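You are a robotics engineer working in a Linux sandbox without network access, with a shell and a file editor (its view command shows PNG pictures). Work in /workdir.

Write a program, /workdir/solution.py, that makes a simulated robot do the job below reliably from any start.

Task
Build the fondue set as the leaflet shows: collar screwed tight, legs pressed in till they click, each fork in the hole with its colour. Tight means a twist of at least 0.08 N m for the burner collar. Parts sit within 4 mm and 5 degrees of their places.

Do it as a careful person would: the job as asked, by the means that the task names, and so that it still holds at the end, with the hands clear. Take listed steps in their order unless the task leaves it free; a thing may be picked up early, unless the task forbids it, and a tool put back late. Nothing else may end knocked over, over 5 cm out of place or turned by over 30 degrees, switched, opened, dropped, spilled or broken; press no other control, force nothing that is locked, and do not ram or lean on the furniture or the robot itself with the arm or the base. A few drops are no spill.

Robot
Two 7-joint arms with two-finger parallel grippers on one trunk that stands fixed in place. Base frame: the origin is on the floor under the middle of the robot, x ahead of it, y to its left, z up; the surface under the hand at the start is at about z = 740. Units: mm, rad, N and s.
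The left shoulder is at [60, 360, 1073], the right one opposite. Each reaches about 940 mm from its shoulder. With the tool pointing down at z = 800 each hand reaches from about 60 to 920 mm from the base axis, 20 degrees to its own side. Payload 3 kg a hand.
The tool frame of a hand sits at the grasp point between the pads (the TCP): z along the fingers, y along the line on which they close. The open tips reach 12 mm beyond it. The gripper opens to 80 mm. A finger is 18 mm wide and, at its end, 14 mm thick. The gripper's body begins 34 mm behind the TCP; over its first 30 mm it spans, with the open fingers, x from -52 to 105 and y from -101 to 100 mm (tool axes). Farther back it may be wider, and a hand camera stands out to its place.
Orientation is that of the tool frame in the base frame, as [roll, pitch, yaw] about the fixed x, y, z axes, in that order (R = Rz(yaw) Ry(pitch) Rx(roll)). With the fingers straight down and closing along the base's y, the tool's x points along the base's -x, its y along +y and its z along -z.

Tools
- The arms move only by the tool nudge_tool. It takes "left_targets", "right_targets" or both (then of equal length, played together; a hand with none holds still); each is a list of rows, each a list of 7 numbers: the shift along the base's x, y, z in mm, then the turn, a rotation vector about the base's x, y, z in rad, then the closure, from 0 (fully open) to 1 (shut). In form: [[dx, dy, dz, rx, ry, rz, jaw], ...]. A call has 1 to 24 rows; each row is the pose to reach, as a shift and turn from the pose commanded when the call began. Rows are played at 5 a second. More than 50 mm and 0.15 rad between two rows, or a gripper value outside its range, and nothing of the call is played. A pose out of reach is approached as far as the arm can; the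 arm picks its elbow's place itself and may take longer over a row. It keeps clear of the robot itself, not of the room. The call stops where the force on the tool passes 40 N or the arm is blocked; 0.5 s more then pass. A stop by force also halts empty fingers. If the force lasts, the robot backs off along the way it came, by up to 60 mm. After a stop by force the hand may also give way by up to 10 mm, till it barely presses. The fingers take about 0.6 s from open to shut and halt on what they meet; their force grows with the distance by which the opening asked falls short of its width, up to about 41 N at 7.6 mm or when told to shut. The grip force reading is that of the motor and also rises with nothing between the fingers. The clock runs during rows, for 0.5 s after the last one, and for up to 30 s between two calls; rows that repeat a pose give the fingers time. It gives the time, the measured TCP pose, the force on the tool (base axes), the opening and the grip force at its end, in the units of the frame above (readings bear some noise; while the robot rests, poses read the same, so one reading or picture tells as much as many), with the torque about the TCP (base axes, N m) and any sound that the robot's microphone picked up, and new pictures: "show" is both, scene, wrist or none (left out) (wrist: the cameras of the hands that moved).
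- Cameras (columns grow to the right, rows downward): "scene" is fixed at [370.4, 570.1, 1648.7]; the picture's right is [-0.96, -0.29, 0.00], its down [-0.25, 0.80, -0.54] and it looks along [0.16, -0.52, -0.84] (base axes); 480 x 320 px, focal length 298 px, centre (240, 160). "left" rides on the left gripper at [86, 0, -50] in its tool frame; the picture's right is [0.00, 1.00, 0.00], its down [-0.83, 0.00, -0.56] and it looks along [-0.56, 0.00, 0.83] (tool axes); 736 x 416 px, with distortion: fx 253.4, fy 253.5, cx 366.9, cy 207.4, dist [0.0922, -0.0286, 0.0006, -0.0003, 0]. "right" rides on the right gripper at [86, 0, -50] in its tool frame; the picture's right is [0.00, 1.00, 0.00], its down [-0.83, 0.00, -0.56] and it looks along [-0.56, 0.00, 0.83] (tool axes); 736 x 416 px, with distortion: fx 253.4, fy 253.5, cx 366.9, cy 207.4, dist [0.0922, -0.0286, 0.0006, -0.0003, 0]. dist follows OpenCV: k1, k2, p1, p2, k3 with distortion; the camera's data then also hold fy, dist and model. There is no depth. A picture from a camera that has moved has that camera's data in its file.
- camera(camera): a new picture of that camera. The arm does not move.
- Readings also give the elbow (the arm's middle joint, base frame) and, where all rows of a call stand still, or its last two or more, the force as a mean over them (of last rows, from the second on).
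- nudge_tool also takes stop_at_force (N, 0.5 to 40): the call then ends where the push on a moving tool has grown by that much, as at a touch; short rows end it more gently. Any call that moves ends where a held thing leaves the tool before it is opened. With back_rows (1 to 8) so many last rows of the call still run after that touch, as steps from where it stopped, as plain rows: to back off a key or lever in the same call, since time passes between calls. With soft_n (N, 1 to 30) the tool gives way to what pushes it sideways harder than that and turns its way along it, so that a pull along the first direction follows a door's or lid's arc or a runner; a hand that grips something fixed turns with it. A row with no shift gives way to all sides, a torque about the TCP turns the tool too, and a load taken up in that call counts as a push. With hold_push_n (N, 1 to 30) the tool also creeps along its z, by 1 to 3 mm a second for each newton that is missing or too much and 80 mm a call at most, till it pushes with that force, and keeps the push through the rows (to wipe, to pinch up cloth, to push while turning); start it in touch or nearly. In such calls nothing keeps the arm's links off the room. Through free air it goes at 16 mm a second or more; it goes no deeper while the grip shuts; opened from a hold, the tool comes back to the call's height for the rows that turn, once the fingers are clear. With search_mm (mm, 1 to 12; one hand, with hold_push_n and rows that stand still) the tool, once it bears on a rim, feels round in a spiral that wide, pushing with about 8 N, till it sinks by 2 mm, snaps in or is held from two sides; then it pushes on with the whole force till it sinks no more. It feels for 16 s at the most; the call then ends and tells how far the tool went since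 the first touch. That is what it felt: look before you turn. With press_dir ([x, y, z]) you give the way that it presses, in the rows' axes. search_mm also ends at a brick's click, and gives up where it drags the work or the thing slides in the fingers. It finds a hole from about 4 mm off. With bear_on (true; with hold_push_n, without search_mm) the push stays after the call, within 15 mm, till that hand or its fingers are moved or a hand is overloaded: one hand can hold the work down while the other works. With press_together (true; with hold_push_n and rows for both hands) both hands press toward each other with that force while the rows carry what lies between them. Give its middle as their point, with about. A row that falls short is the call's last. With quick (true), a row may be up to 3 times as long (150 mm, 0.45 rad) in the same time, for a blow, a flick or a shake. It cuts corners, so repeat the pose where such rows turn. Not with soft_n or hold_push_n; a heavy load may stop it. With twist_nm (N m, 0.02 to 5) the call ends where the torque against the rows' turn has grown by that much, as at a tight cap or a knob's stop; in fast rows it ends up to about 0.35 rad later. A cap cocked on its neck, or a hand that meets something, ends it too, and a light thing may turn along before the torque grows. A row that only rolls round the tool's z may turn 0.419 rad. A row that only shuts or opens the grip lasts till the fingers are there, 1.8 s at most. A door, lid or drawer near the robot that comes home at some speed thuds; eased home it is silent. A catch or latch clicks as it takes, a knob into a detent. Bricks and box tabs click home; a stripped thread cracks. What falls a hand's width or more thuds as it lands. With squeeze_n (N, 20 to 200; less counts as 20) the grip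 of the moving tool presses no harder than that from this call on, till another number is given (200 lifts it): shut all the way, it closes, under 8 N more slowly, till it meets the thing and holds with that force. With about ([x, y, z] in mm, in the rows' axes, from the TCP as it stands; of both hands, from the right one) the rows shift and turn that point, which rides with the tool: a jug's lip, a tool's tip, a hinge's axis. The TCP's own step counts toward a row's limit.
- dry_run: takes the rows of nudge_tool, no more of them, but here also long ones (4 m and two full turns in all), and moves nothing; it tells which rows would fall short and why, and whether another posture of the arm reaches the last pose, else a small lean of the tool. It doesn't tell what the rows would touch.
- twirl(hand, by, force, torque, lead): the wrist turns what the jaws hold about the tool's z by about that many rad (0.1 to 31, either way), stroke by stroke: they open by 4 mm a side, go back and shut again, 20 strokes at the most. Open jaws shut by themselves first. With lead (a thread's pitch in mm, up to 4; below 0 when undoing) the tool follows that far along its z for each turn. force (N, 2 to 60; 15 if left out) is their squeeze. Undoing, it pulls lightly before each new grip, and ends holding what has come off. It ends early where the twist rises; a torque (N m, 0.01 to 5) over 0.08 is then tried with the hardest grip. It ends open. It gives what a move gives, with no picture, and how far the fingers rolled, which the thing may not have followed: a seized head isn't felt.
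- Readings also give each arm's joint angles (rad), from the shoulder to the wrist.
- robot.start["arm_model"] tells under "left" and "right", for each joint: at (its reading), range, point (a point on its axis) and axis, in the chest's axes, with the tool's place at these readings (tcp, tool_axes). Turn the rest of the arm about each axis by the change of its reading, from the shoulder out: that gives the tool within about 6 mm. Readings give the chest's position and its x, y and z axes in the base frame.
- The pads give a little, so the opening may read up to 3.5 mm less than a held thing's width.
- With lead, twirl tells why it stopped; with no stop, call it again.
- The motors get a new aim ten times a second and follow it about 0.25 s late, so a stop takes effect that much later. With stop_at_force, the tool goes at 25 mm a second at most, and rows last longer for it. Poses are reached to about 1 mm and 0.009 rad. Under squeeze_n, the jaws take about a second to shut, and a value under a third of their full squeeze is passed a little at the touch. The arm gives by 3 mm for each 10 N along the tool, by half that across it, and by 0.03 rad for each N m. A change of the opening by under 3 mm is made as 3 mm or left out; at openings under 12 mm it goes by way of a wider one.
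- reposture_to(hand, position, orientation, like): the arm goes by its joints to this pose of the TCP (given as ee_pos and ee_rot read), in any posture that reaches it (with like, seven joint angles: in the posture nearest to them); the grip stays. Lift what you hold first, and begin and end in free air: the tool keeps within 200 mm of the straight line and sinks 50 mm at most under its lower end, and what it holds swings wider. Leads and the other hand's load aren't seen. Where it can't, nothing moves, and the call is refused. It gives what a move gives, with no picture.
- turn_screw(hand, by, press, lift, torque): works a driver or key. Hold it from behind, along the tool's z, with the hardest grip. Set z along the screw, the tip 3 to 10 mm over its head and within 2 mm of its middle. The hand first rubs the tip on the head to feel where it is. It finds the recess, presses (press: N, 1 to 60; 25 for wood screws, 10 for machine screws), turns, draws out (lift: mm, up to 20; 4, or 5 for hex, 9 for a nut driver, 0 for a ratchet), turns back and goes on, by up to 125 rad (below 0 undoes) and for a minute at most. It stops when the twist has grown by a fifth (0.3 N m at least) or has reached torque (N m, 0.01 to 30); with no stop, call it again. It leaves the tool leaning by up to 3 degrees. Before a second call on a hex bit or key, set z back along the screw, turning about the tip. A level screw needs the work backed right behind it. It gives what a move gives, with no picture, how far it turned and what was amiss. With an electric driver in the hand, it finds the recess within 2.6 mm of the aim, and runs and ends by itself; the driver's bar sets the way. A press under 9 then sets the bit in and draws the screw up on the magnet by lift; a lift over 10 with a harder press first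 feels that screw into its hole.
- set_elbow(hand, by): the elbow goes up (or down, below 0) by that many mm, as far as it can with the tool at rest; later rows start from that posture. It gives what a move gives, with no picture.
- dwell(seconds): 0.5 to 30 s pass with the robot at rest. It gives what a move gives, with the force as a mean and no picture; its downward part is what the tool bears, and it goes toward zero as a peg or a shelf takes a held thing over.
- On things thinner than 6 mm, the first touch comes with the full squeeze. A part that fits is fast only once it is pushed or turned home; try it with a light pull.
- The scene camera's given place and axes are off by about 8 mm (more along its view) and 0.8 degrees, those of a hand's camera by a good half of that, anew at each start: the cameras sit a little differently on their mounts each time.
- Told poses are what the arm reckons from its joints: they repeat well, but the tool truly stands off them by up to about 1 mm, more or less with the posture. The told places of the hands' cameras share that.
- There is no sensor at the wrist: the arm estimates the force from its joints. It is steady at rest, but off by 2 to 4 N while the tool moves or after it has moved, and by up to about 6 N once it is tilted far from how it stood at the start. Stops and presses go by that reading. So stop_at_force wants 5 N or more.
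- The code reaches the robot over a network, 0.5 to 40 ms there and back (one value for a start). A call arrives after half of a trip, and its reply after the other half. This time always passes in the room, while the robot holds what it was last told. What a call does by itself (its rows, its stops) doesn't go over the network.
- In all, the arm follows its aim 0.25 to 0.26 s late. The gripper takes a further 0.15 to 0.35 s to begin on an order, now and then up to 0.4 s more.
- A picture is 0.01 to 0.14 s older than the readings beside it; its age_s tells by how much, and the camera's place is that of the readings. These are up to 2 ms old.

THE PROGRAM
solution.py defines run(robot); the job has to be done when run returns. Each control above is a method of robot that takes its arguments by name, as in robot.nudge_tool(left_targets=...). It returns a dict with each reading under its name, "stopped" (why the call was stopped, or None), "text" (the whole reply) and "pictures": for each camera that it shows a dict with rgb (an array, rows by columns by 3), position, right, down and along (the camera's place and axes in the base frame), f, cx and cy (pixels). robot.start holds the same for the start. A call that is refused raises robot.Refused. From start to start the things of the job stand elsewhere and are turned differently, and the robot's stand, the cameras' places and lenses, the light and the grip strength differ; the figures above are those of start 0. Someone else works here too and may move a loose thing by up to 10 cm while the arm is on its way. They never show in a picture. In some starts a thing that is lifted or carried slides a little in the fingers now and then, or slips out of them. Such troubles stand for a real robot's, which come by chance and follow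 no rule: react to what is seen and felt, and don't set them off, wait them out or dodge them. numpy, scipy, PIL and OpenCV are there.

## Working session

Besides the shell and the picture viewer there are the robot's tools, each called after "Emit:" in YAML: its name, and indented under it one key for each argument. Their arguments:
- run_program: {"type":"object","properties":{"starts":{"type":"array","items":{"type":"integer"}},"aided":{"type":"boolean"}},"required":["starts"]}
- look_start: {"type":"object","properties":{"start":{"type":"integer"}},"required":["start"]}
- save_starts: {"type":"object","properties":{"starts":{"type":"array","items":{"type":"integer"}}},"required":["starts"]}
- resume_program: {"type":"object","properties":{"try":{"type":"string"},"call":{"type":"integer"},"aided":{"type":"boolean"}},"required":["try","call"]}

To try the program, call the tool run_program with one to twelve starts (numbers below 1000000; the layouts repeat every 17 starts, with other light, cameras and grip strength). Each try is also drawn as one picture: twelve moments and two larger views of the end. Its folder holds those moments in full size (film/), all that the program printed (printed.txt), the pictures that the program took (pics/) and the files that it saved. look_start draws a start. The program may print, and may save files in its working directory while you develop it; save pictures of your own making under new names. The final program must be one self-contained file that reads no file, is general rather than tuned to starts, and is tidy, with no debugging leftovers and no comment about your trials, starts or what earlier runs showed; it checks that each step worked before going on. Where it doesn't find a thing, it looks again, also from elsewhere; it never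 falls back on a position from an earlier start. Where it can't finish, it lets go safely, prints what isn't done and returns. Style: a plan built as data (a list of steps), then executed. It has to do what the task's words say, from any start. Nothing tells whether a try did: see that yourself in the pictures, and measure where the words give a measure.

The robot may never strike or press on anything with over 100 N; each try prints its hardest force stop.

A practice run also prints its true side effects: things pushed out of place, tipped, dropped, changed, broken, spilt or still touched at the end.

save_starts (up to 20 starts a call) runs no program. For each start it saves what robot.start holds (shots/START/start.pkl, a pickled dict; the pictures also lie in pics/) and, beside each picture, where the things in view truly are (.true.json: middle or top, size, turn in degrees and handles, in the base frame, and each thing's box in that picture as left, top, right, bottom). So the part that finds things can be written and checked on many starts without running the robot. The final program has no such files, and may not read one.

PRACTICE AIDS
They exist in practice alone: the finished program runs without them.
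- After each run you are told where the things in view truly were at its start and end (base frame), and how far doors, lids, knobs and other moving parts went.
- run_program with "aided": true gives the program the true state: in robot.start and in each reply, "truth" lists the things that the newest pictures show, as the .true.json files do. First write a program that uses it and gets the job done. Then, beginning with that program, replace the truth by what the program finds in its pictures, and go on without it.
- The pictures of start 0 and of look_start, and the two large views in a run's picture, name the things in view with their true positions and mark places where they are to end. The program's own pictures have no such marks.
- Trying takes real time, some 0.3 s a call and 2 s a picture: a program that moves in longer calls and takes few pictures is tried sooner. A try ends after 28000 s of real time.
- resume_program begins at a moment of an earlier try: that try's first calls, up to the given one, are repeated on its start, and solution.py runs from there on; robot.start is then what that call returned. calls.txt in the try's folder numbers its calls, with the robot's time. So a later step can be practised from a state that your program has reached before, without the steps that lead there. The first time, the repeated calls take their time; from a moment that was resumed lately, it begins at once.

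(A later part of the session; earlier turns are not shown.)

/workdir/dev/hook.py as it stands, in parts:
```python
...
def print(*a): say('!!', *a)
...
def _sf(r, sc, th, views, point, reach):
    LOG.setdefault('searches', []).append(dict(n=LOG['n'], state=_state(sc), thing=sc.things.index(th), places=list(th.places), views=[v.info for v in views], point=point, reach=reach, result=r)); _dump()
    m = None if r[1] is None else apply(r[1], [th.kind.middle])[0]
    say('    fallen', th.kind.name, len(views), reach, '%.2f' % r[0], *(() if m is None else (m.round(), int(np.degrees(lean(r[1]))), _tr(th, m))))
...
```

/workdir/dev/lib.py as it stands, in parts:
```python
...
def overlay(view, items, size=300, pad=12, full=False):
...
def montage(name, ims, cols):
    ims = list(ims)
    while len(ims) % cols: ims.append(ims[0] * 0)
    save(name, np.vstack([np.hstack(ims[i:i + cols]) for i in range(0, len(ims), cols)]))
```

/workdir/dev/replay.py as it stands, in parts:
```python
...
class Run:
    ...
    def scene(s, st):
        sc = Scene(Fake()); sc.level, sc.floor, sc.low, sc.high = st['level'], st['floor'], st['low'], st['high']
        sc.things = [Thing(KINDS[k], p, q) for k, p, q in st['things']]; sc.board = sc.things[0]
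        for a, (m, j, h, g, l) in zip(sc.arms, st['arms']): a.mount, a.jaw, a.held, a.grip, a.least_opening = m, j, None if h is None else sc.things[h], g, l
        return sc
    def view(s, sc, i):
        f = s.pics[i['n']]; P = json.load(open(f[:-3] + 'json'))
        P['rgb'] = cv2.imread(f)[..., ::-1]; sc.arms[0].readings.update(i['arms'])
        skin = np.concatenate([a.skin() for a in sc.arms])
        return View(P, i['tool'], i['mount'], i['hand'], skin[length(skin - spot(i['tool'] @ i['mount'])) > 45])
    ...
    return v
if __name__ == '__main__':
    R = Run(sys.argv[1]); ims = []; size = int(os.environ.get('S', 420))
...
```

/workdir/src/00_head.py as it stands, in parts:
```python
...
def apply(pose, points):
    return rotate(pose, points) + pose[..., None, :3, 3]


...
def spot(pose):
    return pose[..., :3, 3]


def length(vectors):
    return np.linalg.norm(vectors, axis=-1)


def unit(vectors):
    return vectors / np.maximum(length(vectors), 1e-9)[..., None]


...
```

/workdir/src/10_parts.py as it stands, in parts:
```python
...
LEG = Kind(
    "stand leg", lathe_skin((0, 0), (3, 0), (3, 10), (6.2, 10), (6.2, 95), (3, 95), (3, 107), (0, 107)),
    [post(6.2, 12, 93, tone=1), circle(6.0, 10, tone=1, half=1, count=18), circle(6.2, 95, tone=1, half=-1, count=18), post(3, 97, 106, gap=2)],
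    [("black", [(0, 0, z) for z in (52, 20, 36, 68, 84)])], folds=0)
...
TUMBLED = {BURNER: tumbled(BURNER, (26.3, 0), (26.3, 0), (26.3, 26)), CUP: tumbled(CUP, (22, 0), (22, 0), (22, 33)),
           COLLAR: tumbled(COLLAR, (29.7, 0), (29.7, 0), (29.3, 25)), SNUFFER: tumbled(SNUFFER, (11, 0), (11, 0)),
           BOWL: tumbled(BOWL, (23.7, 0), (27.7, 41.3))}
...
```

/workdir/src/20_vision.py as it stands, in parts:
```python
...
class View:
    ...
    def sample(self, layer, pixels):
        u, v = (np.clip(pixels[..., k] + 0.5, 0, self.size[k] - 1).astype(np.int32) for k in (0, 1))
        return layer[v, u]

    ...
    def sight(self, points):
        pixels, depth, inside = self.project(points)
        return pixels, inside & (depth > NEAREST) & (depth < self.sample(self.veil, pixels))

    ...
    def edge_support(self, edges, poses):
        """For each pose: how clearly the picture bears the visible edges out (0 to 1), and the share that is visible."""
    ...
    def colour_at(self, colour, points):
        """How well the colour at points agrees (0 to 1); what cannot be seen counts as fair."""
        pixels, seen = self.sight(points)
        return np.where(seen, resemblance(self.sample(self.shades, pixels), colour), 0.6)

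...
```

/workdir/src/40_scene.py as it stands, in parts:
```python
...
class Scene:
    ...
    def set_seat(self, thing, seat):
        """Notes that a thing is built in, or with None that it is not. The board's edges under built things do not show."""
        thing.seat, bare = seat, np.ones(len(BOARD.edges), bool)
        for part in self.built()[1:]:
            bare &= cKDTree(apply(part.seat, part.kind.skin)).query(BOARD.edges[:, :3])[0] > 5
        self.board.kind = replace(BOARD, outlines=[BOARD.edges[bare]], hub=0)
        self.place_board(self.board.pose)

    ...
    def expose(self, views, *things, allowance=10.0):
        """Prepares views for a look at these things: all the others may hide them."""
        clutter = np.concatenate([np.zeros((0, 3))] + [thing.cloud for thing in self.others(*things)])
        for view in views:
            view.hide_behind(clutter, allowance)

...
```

View /workdir/tmp/a.png

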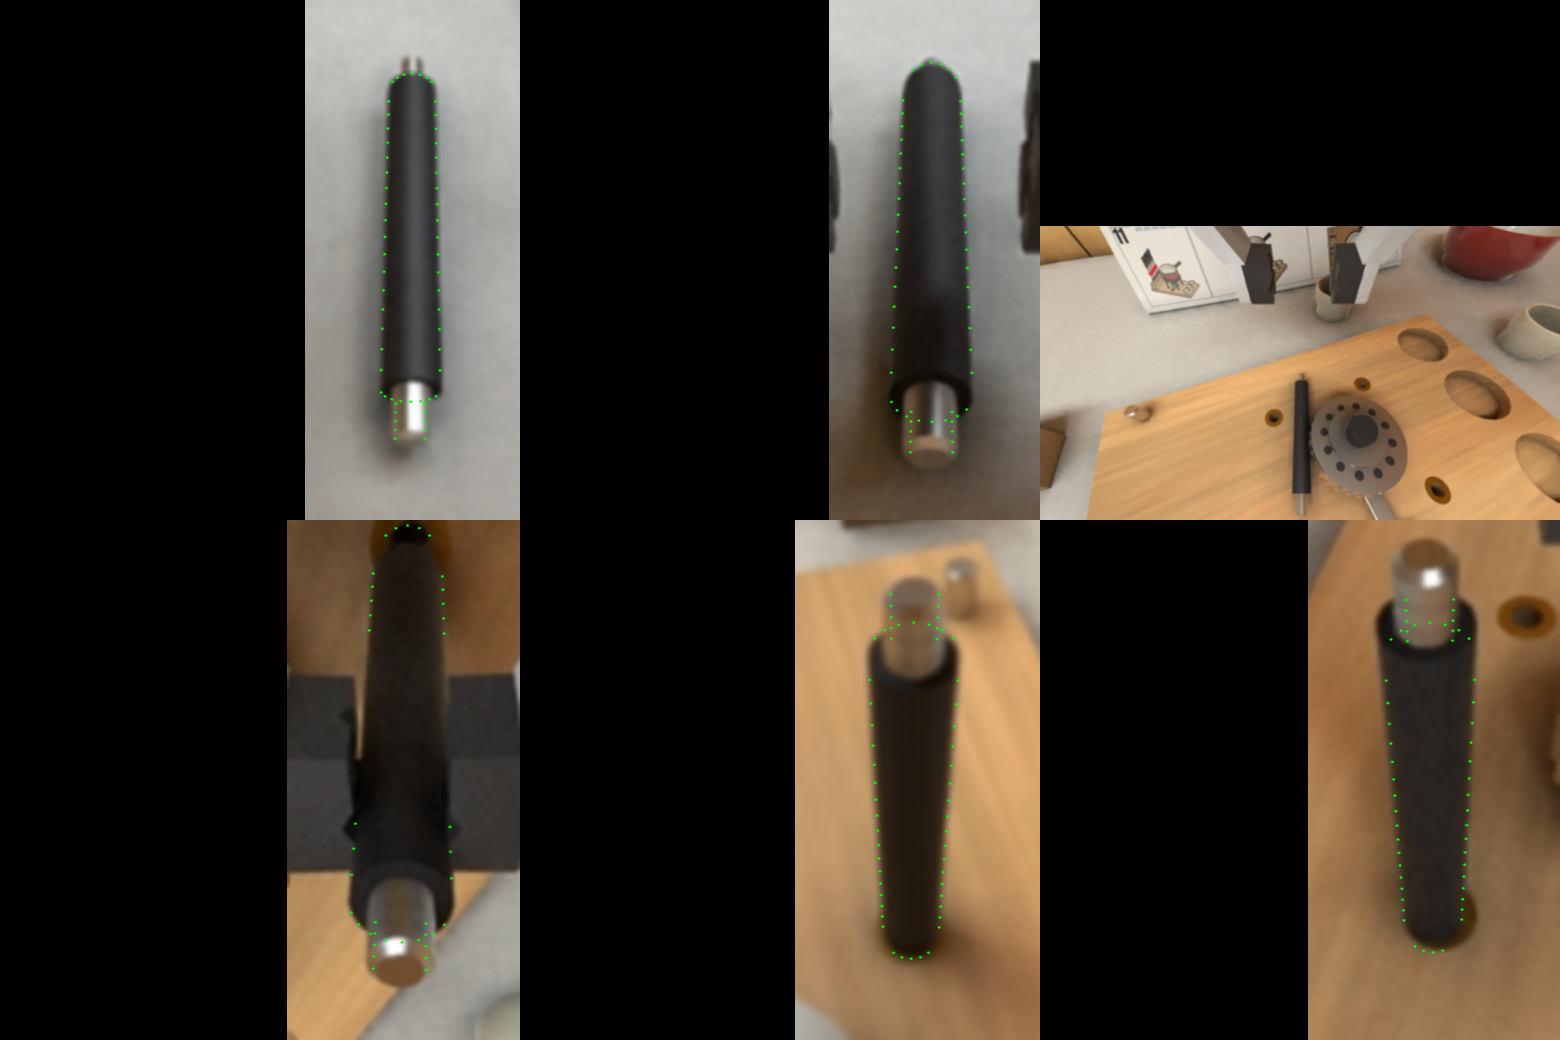

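```bash
cd /workdir/dev; awk -F'[][]' '$2>=631 && $2<=734' ../runs/025_start30/log.txt | grep -E "fit stand leg x[12] 0|pick|insert|press|mishap" | cut -c1-170 | head -50; grep -h "inserted at" ../runs/024_start1[45]/log.txt | sed -n '5,8p'
```

```text
[631]     fit stand leg x1 0.72 d [-0.19 -0.55 -0.09] [-1.2  0.6 -0. ]
[631]   pick right [475. -54. 802.] cost 0.4 grip [ 0.  0. 80.] z [ 0.  0. -1.] q [ 0.63  0.12  0.    2.33 -0.    0.7  -0.81]
[635]     fit stand leg x1 0.72 d [-0.03 -0.06 -0.02] [-0.  -0.1  0. ]
[635]     fit stand leg x1 0.72 d [ 0.01 -0.01 -0.02] [-0. -0.  0.]
[635]     fit pickle bowl x1 -1.00 d [0. 0. 0.] [0. 0. 0.]
[635]     fit stand leg x1 0.77 d [0.1  0.33 0.01] [-0. -0.  0.]
[637]     fit stand leg x1 0.76 d [-0.13 -0.34  0.19] [-0.  0. -0.]
[637]     fit stand leg x2 0.74 d [0.05 0.08 0.07] [ 0. -0.  0.]
[639]     fit stand leg x1 0.87 d [-0.34 -0.59  0.21] [0.1 0.  0. ]
[639]     fit stand leg x2 0.81 d [0.1  0.04 0.19] [0. 0. 0.]
[642]   picked: op 13.0 F [-0.3  0.1 -1.1] M [-0.09 -0.11  0.19]
[644]     fit stand leg x1 0.76 d [ 0.04  0.05 -0.  ] [0.3 0.  0. ]
[644]     fit stand leg x1 0.77 d [ 0.17  0.06 -0.13] [0.3 0.  0. ]
[644]     fit pickle bowl x1 -1.00 d [0. 0. 0.] [0. 0. 0.]
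[644]   insert
[646]     fit stand leg x1 0.78 d [ 0.04  0.08 -0.02] [ 0. -0.  0.]
[646]     fit stand leg x1 0.78 d [ 0.35  0.08 -0.19] [ 0.  -0.2  0. ]
[648]     fit stand leg x1 0.76 d [ 0.04  0.06 -0.03] [ 0. -0. -0.]
[648]     fit stand leg x1 0.77 d [ 0.35  0.06 -0.19] [ 0.  -0.2 -0. ]
[650]   inserted at [-0.22 -0.27  2.61] F [-1.3  0.7  0.2]
[651]    r {'hold_push_n': 30, 'press_dir': [0, 0, -1]} [624.  -42.8 836.7] F [-11.7  -6.7  30. ] op 13.0 | heard: snap
[655]     fit stand leg x1 0.73 d [ 0.01 -0.05  0.37] [-0.6  0.1 -0.1]
[655]   pick right [485.  19. 801.] cost 0.4 grip [ 0.  0. 80.] z [ 0.  0. -1.] q [ 0.73  0.25  0.    2.14 -0.    0.75 -0.71]
[658]     fit stand leg x1 0.72 d [-0.16 -0.84 -0.03] [-0.  -0.1 -0. ]
[658]     fit stand leg x1 0.72 d [ 0.01 -0.02 -0.02] [-0. -0. -0.]
[658]     fit pickle bowl x1 -1.00 d [0. 0. 0.] [0. 0. 0.]
[660]     fit stand leg x1 0.78 d [-0.12 -0.11  0.33] [-0.1  0.  -0.1]
[660]     fit stand leg x2 0.76 d [ 0.04 -0.08  0.14] [-0. -0. -0.]
[662]     fit stand leg x1 0.85 d [-0.34 -0.41  0.25] [0.1 0.1 0. ]
[662]     fit stand leg x2 0.82 d [ 0.1  -0.03  0.25] [0. 0. 0.]
[663]   picked: op 13.0 F [-0.5  0.  -0.8] M [-0.07 -0.15  0.31]
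[665]     fit stand leg x1 0.75 d [ 0.02  0.06 -0.02] [-0.  0. -0.]
[665]     fit stand leg x1 0.77 d [-0.05  0.1   0.51] [-0.  -0.1  0. ]
[665]     fit pickle bowl x1 -1.00 d [0. 0. 0.] [0. 0. 0.]
[665]   insert
[668] !! mishap: it slipped out of the fingers
[679]   pick right [ 610. -196.  774.] cost 2.4 grip [ 7.  0. 78.] z [-1.  0. -0.] q [ 0.25  0.32  0.    2.18  0.01  0.64 -1.12]
[684]     fit stand leg x1 0.53 d [ 0.53  0.45 -0.18] [-0.   0.  -0.3]
[684]     fit stand leg x1 0.53 d [ 0.02  0.06 -0.12] [-0.  0.  0.]
[684]     fit pickle bowl x1 0.69 d [-0.74  0.03 -0.3 ] [ 0.1  0.  -0. ]
[684]     fit pickle bowl x1 0.50 d [0.81 0.35 0.1 ] [-0. -0. -0.]
[686]     fit stand leg x1 0.57 d [-0.05 -0.12  0.06] [ 0.1 -0.   0.1]
[686]     fit stand leg x2 0.56 d [ 0.03  0.09 -0.04] [ 0. -0. -0.]
[688]     fit stand leg x1 0.56 d [-0.13 -0.49  0.07] [-0.  0.  0.]
[688]     fit stand leg x2 0.56 d [0.04 0.17 0.02] [ 0. -0. -0.]
[689]   picked: op 11.6 F [-0.3  0.9 -0.7] M [-0.16 -0.14  0.31]
[691]     fit stand leg x1 0.57 d [ 0.03  0.13 -0.05] [-0.  -0.  -0.1]
[691]     fit stand leg x1 0.54 d [ 0.28  0.14 -0.3 ] [-0.  -0.2 -0.1]
[691]     fit pickle bowl x1 0.76 d [-0.22 -0.   -0.15] [-0.1 -0.1 -0. ]
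[691]     fit pickle bowl x1 -1.00 d [0. 0. 0.] [0. 0. 0.]
[262]   inserted at [-0.43  0.08  2.22] F [-2.8 -1.3 -2.5]
[295]   inserted at [-0.58  0.01  2.48] F [-0.3  0.6  2.1]
[112]   inserted at [ 0.64 -0.23  0.3 ] F [ 1.8  2.  -2.1]
[133]   inserted at [ 0.57 -1.08  1.23] F [-0.4  1.5  0.9]
```

```bash
cd /workdir/dev; awk -F'[][]' '$2>=691 && $2<=734' ../runs/025_start30/log.txt | grep -E "inserted|press|mishap|picked" | cut -c1-170; S=420 C=4 PAD=25 python3 replay.py 025_start30 637:leg 660:leg 684:leg 686:leg 691:leg 457:leg 494:leg 420:leg
```

```text
[708]   inserted at [-0.35  0.04  2.56] F [0.3 0.8 0.6]
[710] !! mishap: it needs a better grip
[728]   picked: op 12.7 F [-0.8  2.6  0.2] M [-0.16 -0.2   0.11]
[729]    l {'hold_push_n': 30, 'press_dir': [0, 0, -1]} [ 629.3 -131.4  837.6] F [-10.   10.4  30.9] op 12.7 | heard: snap
```

View /workdir/tmp/a.png

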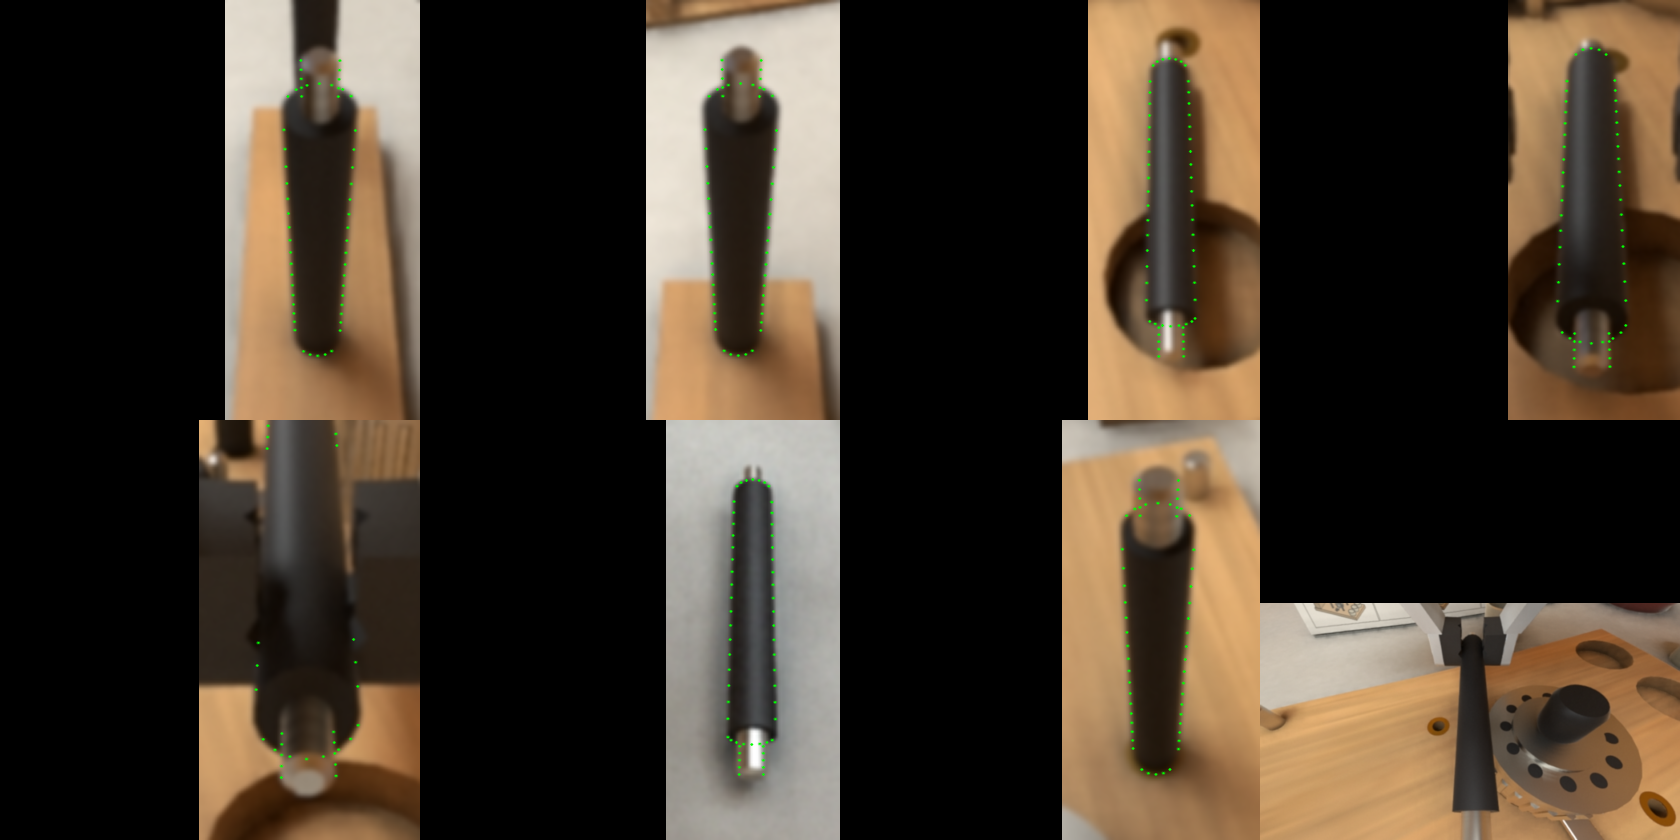

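```bash
cd /workdir/dev; cat > t50.py <<'E'
from replay import *
def load(name, n):
    R = Run(name); s = next(s for s in R.log['searches'] if s['n'] == n); sc = R.scene(s['state'])
    for t, l in zip(sc.things, s['state']['lost']): t.lost = l
    sc.set_seat(sc.board, np.eye(4))
    th = sc.things[s['thing']]; th.places = list(s['places']); V = [R.view(sc, i) for i in s['views']]; sc.expose(V, th)
    return R, s, sc, th, V
if __name__ == '__main__':
    ims = []
    for a in sys.argv[1:]:
        r, n = a.split(':'); R, s, sc, th, V = load(r if '_' in r else '025_start' + r, int(n)); w, P = s['result']; K = TUMBLED.get(th.kind, th.kind)
        print(a, '%.2f' % w, [(np.round(v.edge_support(K.edges, P), 2), v.colour_at('black', apply(P, K.swatches[0][1])).mean().round(2), int(length(spot(v.camera) - spot(P)))) for v in V])
        for v in V[:2]:
            im = overlay(v, [(K, P)], 736, full=True); cv2.putText(im, a, (5, 20), 0, .6, (255, 0, 0), 2); ims.append(im)
    montage('a', ims, 2)
E
python3 t50.py 30:350 31:431 31:530 32:287
```

```text
30:350 0.04 [(array([0., 0.]), np.float32(0.6), 357), (array([0.43, 0.55]), np.float32(0.95), 306)]
31:431 0.03 [(array([0.73, 0.26]), np.float32(0.76), 295), (array([0.77, 0.26]), np.float32(0.76), 294)]
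31:530 0.02 [(array([0., 0.]), np.float32(0.6), 446), (array([0.42, 0.38]), np.float32(0.84), 382)]
32:287 0.07 [(array([0.51, 0.29]), np.float32(0.76), 284), (array([0.57, 0.7 ]), np.float32(1.0), 285)]
```

View /workdir/tmp/a.png

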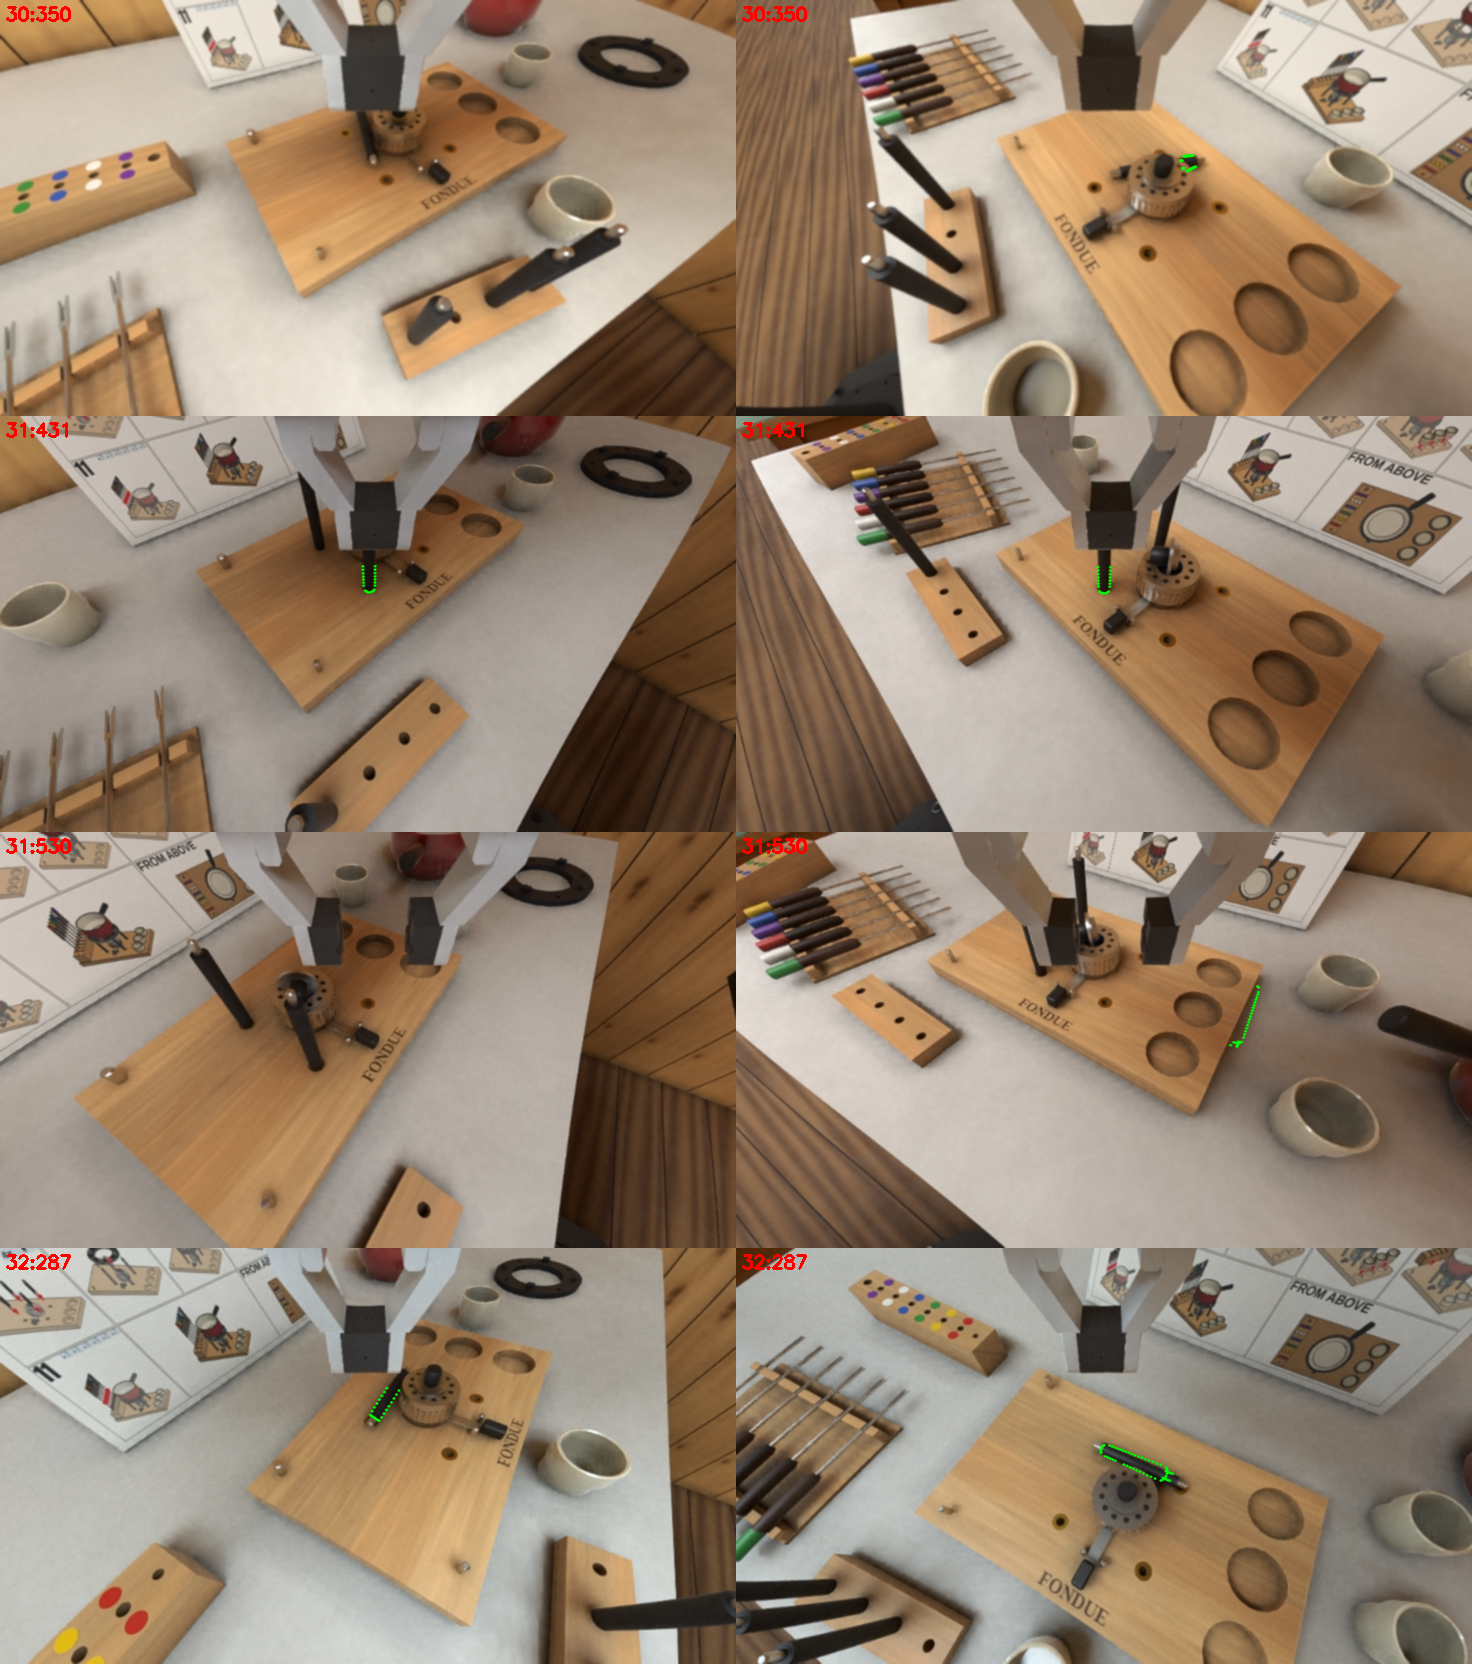

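```bash
cd /workdir/dev; python3 t50.py 33:221 33:291 33:493 32:349; awk -F'[][]' '$2>=305 && $2<=312' ../runs/025_start33/log.txt | cut -c1-200;  awk -F'[][]' '$2>=388 && $2<=403' ../runs/025_start33/log.txt | cut -c1-200
```

```text
33:221 0.15 [(array([0.49, 0.54]), np.float32(1.0), 235), (array([0.57, 0.72]), np.float32(1.0), 363)]
33:291 0.15 [(array([0.59, 0.74]), np.float32(1.0), 308), (array([0.53, 0.75]), np.float32(1.0), 261)]
33:493 0.03 [(array([0.23, 0.44]), np.float32(0.84), 304), (array([0.38, 0.75]), np.float32(1.0), 251)]
32:349 0.08 [(array([0.52, 0.51]), np.float32(1.0), 247), (array([0.51, 0.72]), np.float32(1.0), 285)]
[305]     fallen stand leg 3 30 0.13 [518. -22. 770.] 82 None
[305]   found again stand leg [517.6 -21.9 770.4] lean 83 board [-123.   80.    4.] None
[305]   pick right [518. -22. 770.] cost 2.5 grip [ 7.  0. 78.] z [-1.  0. -0.] q [ 0.62  0.35 -0.    2.15 -0.21  0.6  -1.78]
[308]     fit stand leg x1 0.57 d [0.87 0.58 0.08] [ 0.   0.  -0.1]
[308]     fit stand leg x1 0.57 d [ 0.05 -0.02  0.07] [ 0.  0. -0.]
[308]     fit stand leg x1 0.72 d [0.4  0.43 0.04] [ 0. -0. -0.]
[310]     fit stand leg x1 0.52 d [ 0.08 -0.3   0.21] [ 0.   0.  -0.1]
[310]     fit stand leg x2 0.54 d [0.1  0.05 0.15] [-0. -0.  0.]
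[311]    r {'stop_at_force': 8.0} [538.5 -33.9 790.6] F [0.8 0.1 0.4] op 25.8 | stopped in row 7 
[311] !! mishap: the fingers met something
[388]     fallen stand leg 3 30 0.16 [517. -22. 771.] 82 None
[388]   found again stand leg [517.5 -22.  770.9] lean 83 board [-123.   80.    5.] None
[388]   pick left [517. -22. 771.] cost 2.7 grip [ 7.  0. 78.] z [-1.  0. -0.] q [ 0.58  0.42  0.11  2.05 -0.12  0.54 -2.91]
[399]     fit stand leg x1 0.58 d [0.56 0.05 0.05] [-0. -0.  0.]
[399]     fit stand leg x1 0.58 d [ 0.03 -0.01  0.05] [-0. -0. -0.]
[401]     fit stand leg x1 0.55 d [ 0.26 -0.25  0.1 ] [ 0.   0.  -0.1]
[401]     fit stand leg x2 0.56 d [-0.07  0.08  0.06] [-0.  -0.   0.1]
[402]    l {'stop_at_force': 8.0} [538.4 -34.6 790.4] F [0.4 0.7 2.5] op 25.8 | stopped in row 7 
[402] !! mishap: the fingers met something
```

View /workdir/tmp/a.png

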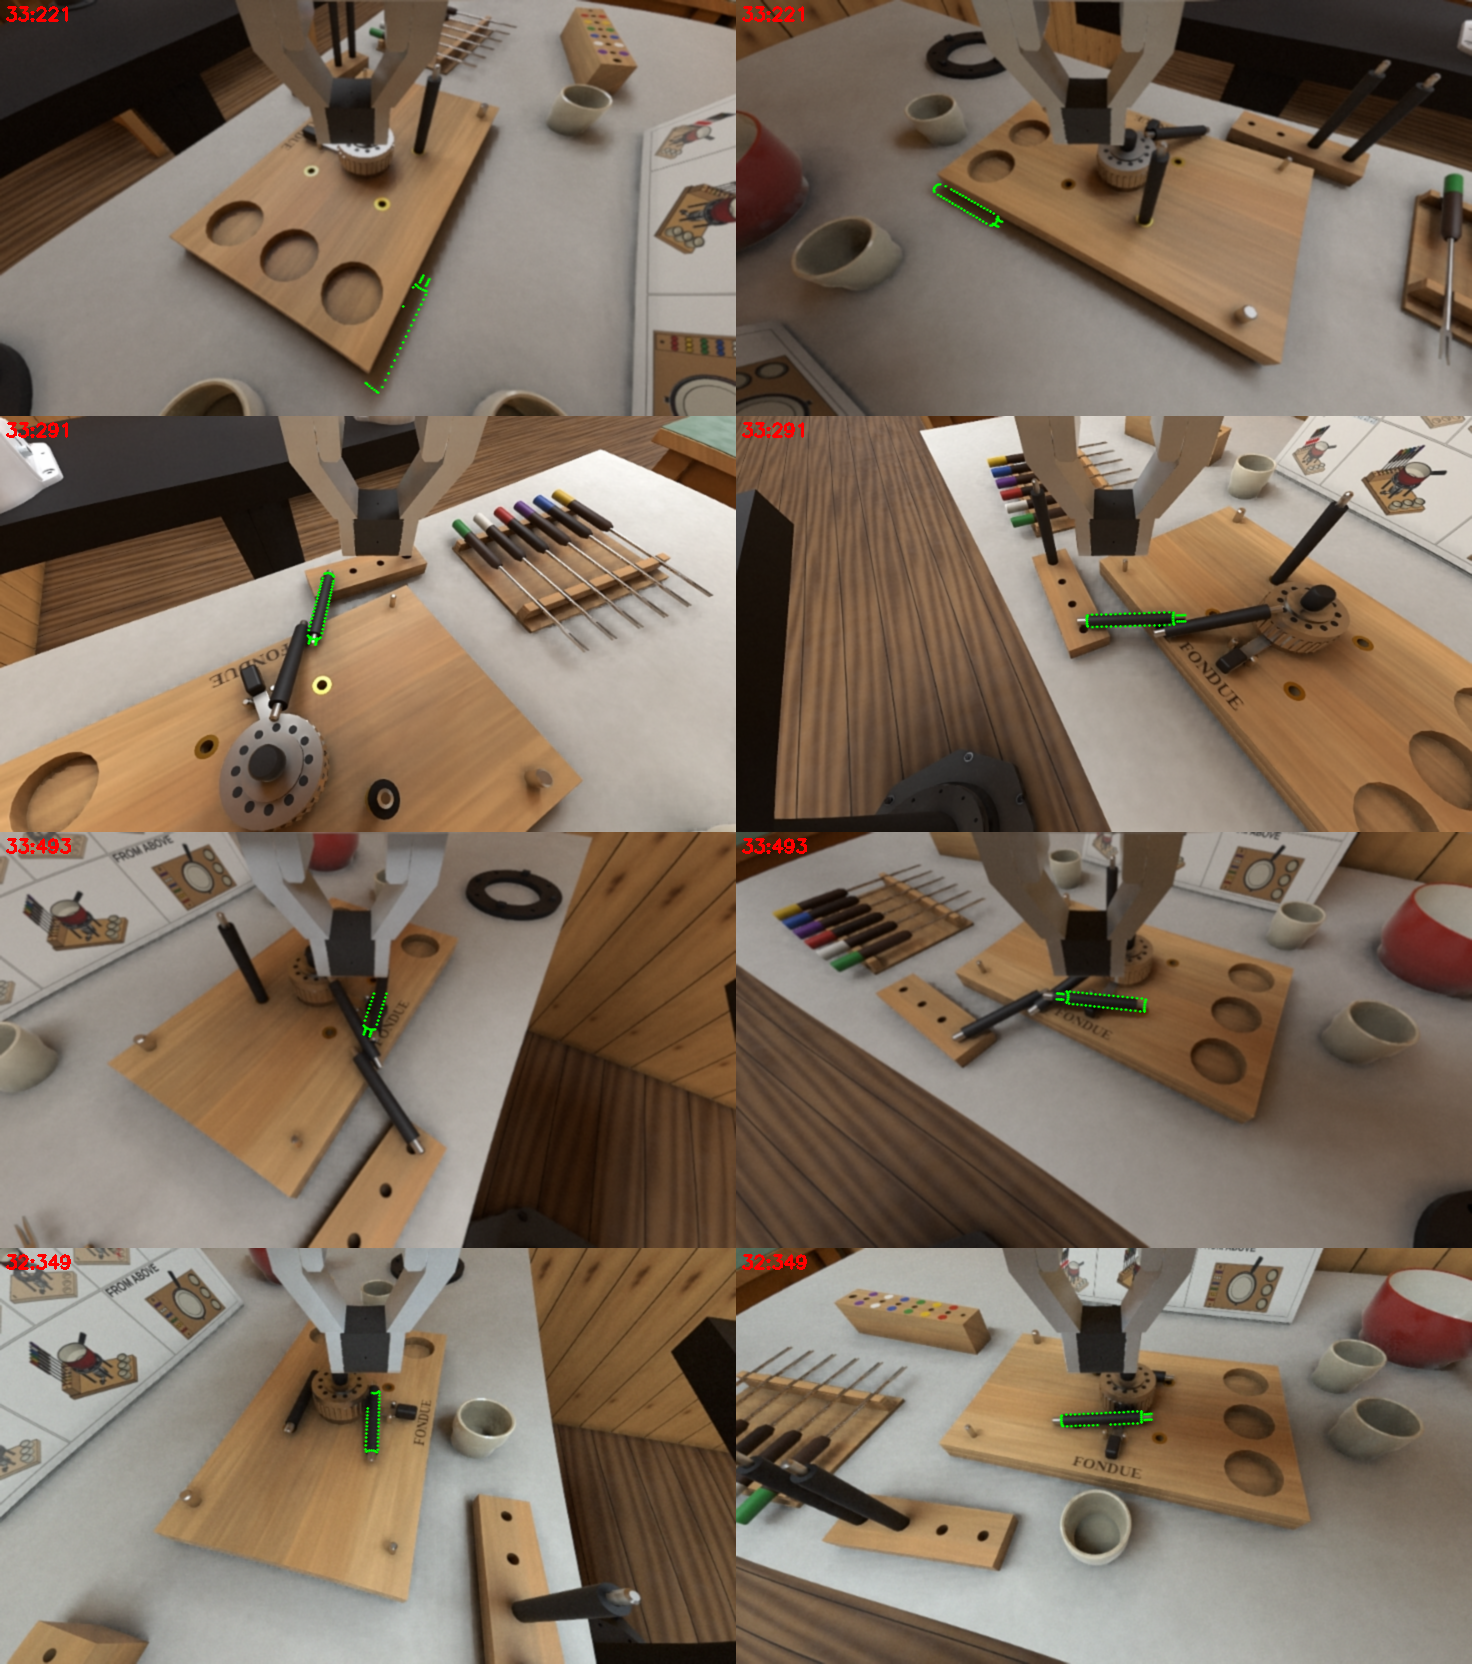

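```bash
cd /workdir/dev; cat > t51.py <<'E'
from t50 import *
T = '30:403 30:452 30:679 31:475 32:317 32:353 33:305 33:493'.split(); F = '31:377 31:391 31:571 31:661 32:375 32:406 32:487 33:221 33:240 33:602 33:743'.split()
ims = []
for a in T + F:
    r, n = a.split(':'); R, s, sc, th, V = load('025_start' + r, int(n)); w, P = s['result']
    out = []
    for v in V:
        ax = apply(P, [(0, 0, z) for z in np.linspace(15, 90, 12)]); side = unit(np.cross(P[:3, 2], spot(v.camera) - ax))
        def b(p):
            px, seen = v.sight(p); x = v.sample(v.shades, px)[seen]
            return np.median(x, 0) if len(x) else np.full(3, np.nan)
        i, l, r_ = b(np.r_[ax + 3.5 * side, ax - 3.5 * side]), b(ax + 10 * side), b(ax - 10 * side)
        e = [b(apply(P, [(0, 0, z)]) + np.outer((-5, 5), side[0]))[0] for z in (2, 103)]
        out.append(f'{i[0]:.2f}({i[1]:+.2f},{i[2]:+.2f}) s{l[0]:.2f},{r_[0]:.2f} e{e[0]:.2f},{e[1]:.2f}')
    print('T' if a in T else 'F', a, '%.2f' % w, ' | '.join(out), sc.low[0] if a in F else '')
    ims.append(overlay(V[-1], [(LEG, P)], 220, 25))
montage('a', ims, 7)
E
python3 t51.py
```

```text
T 30:403 0.12 0.24(+0.03,+0.02) s0.46,0.68 e0.64,0.68 | 0.39(+0.01,+0.00) s0.33,0.72 enan,0.62 | 0.27(+0.01,+0.00) s0.29,0.63 e0.73,0.52 
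T 30:452 0.32 0.21(+0.01,+0.00) s0.80,0.65 e0.80,0.64 | 0.24(-0.00,-0.01) s0.73,0.78 e0.89,0.62 | 0.20(+0.01,+0.00) s0.69,0.57 e0.84,0.53 
T 30:679 0.20 0.18(+0.04,+0.04) s0.44,0.53 e0.52,0.31 | 0.19(+0.06,+0.07) s0.56,0.49 e0.43,nan | 0.21(+0.03,+0.02) s0.55,0.58 e0.61,0.35 
T 31:475 0.20 0.14(+0.05,+0.06) s0.39,0.52 e0.41,0.97 | 0.18(+0.08,+0.11) s0.73,0.50 e0.23,0.46 | 0.17(+0.06,+0.07) s0.40,0.42 e0.16,nan 
T 32:317 0.10 0.22(+0.02,+0.01) s0.52,0.60 e0.73,0.39 | 0.29(+0.02,+0.02) s0.40,0.65 e0.78,0.52 | 0.16(+0.08,+0.12) s0.38,0.77 e0.85,0.40 
T 32:353 0.09 0.17(+0.04,+0.03) s0.49,0.27 e0.50,nan | 0.17(+0.02,+0.01) s0.35,0.41 e0.56,0.19 | 0.31(-0.01,-0.02) s0.75,0.68 enan,0.37 
T 33:305 0.13 0.24(+0.01,-0.00) s0.67,0.47 e0.73,0.22 | 0.17(+0.04,+0.03) s0.32,0.55 e0.47,0.38 | 0.20(+0.01,-0.00) s0.38,0.74 enan,0.38 
T 33:493 0.03 0.15(+0.08,+0.09) s0.19,0.25 enan,0.32 | 0.18(+0.03,+0.03) s0.49,0.20 e0.58,0.19 
F 31:377 0.10 0.40(+0.11,+0.16) s0.75,0.78 e0.57,0.64 | 0.27(+0.15,+0.20) s0.36,0.84 e0.30,0.27 | 0.29(+0.15,+0.20) s0.47,0.79 e0.91,0.24 370.0
F 31:391 0.10 nan(+nan,+nan) s0.71,nan enan,nan | 0.35(+0.05,+0.06) s0.73,nan e0.38,nan | 0.28(+0.10,+0.15) s0.72,0.32 e0.38,0.48 370.0
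F 31:571 0.15 0.43(+0.10,+0.13) s1.03,0.45 enan,0.63 | 0.33(+0.07,+0.08) s1.07,0.40 e0.21,0.65 | 0.33(+0.12,+0.15) s0.98,0.39 e0.48,0.47 370.0
F 31:661 0.15 0.30(+0.12,+0.15) s0.93,0.32 e0.39,0.64 | 0.46(+0.12,+0.18) s0.87,0.43 e0.47,0.62 | 0.34(+0.10,+0.13) s0.92,0.40 e0.30,0.72 370.0
F 32:375 0.14 0.56(+0.05,+0.07) s0.49,1.11 e0.75,0.74 | 0.49(+0.08,+0.11) s0.49,1.15 e0.58,0.31 420.0
F 32:406 0.10 0.39(+0.05,+0.07) s0.76,nan e0.91,0.53 | 0.31(+0.05,+0.08) s0.77,0.31 enan,0.41 | 0.38(+0.05,+0.06) s0.83,0.38 e0.96,0.70 420.0
F 32:487 0.14 0.34(+0.11,+0.15) s0.87,0.34 e0.49,0.56 | 0.41(+0.09,+0.12) s0.91,0.39 e0.44,0.75 420.0
F 33:221 0.15 0.30(+0.11,+0.16) s0.69,nan e0.61,0.40 | 0.27(+0.12,+0.16) s0.53,0.36 e0.57,0.26 420.0
F 33:240 0.16 0.39(+0.06,+0.07) snan,0.85 e0.75,0.48 | 0.26(+0.09,+0.13) s0.43,0.71 e0.34,0.28 | 0.39(+0.06,+0.07) snan,0.86 e0.74,0.48 | 0.27(+0.09,+0.12) s0.44,0.73 e0.36,0.29 420.0
F 33:602 0.14 0.36(+0.11,+0.15) s0.99,0.27 enan,0.07 | 0.25(+0.12,+0.16) s0.97,0.28 e0.24,0.66 | 0.40(+0.09,+0.12) s0.97,0.46 e0.25,0.60 420.0
F 33:743 0.15 0.38(+0.11,+0.15) s0.98,0.27 enan,0.14 | 0.23(+0.13,+0.16) s0.97,0.28 e0.22,0.66 | 0.35(+0.09,+0.12) s0.94,0.43 e0.09,0.55 420.0
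```

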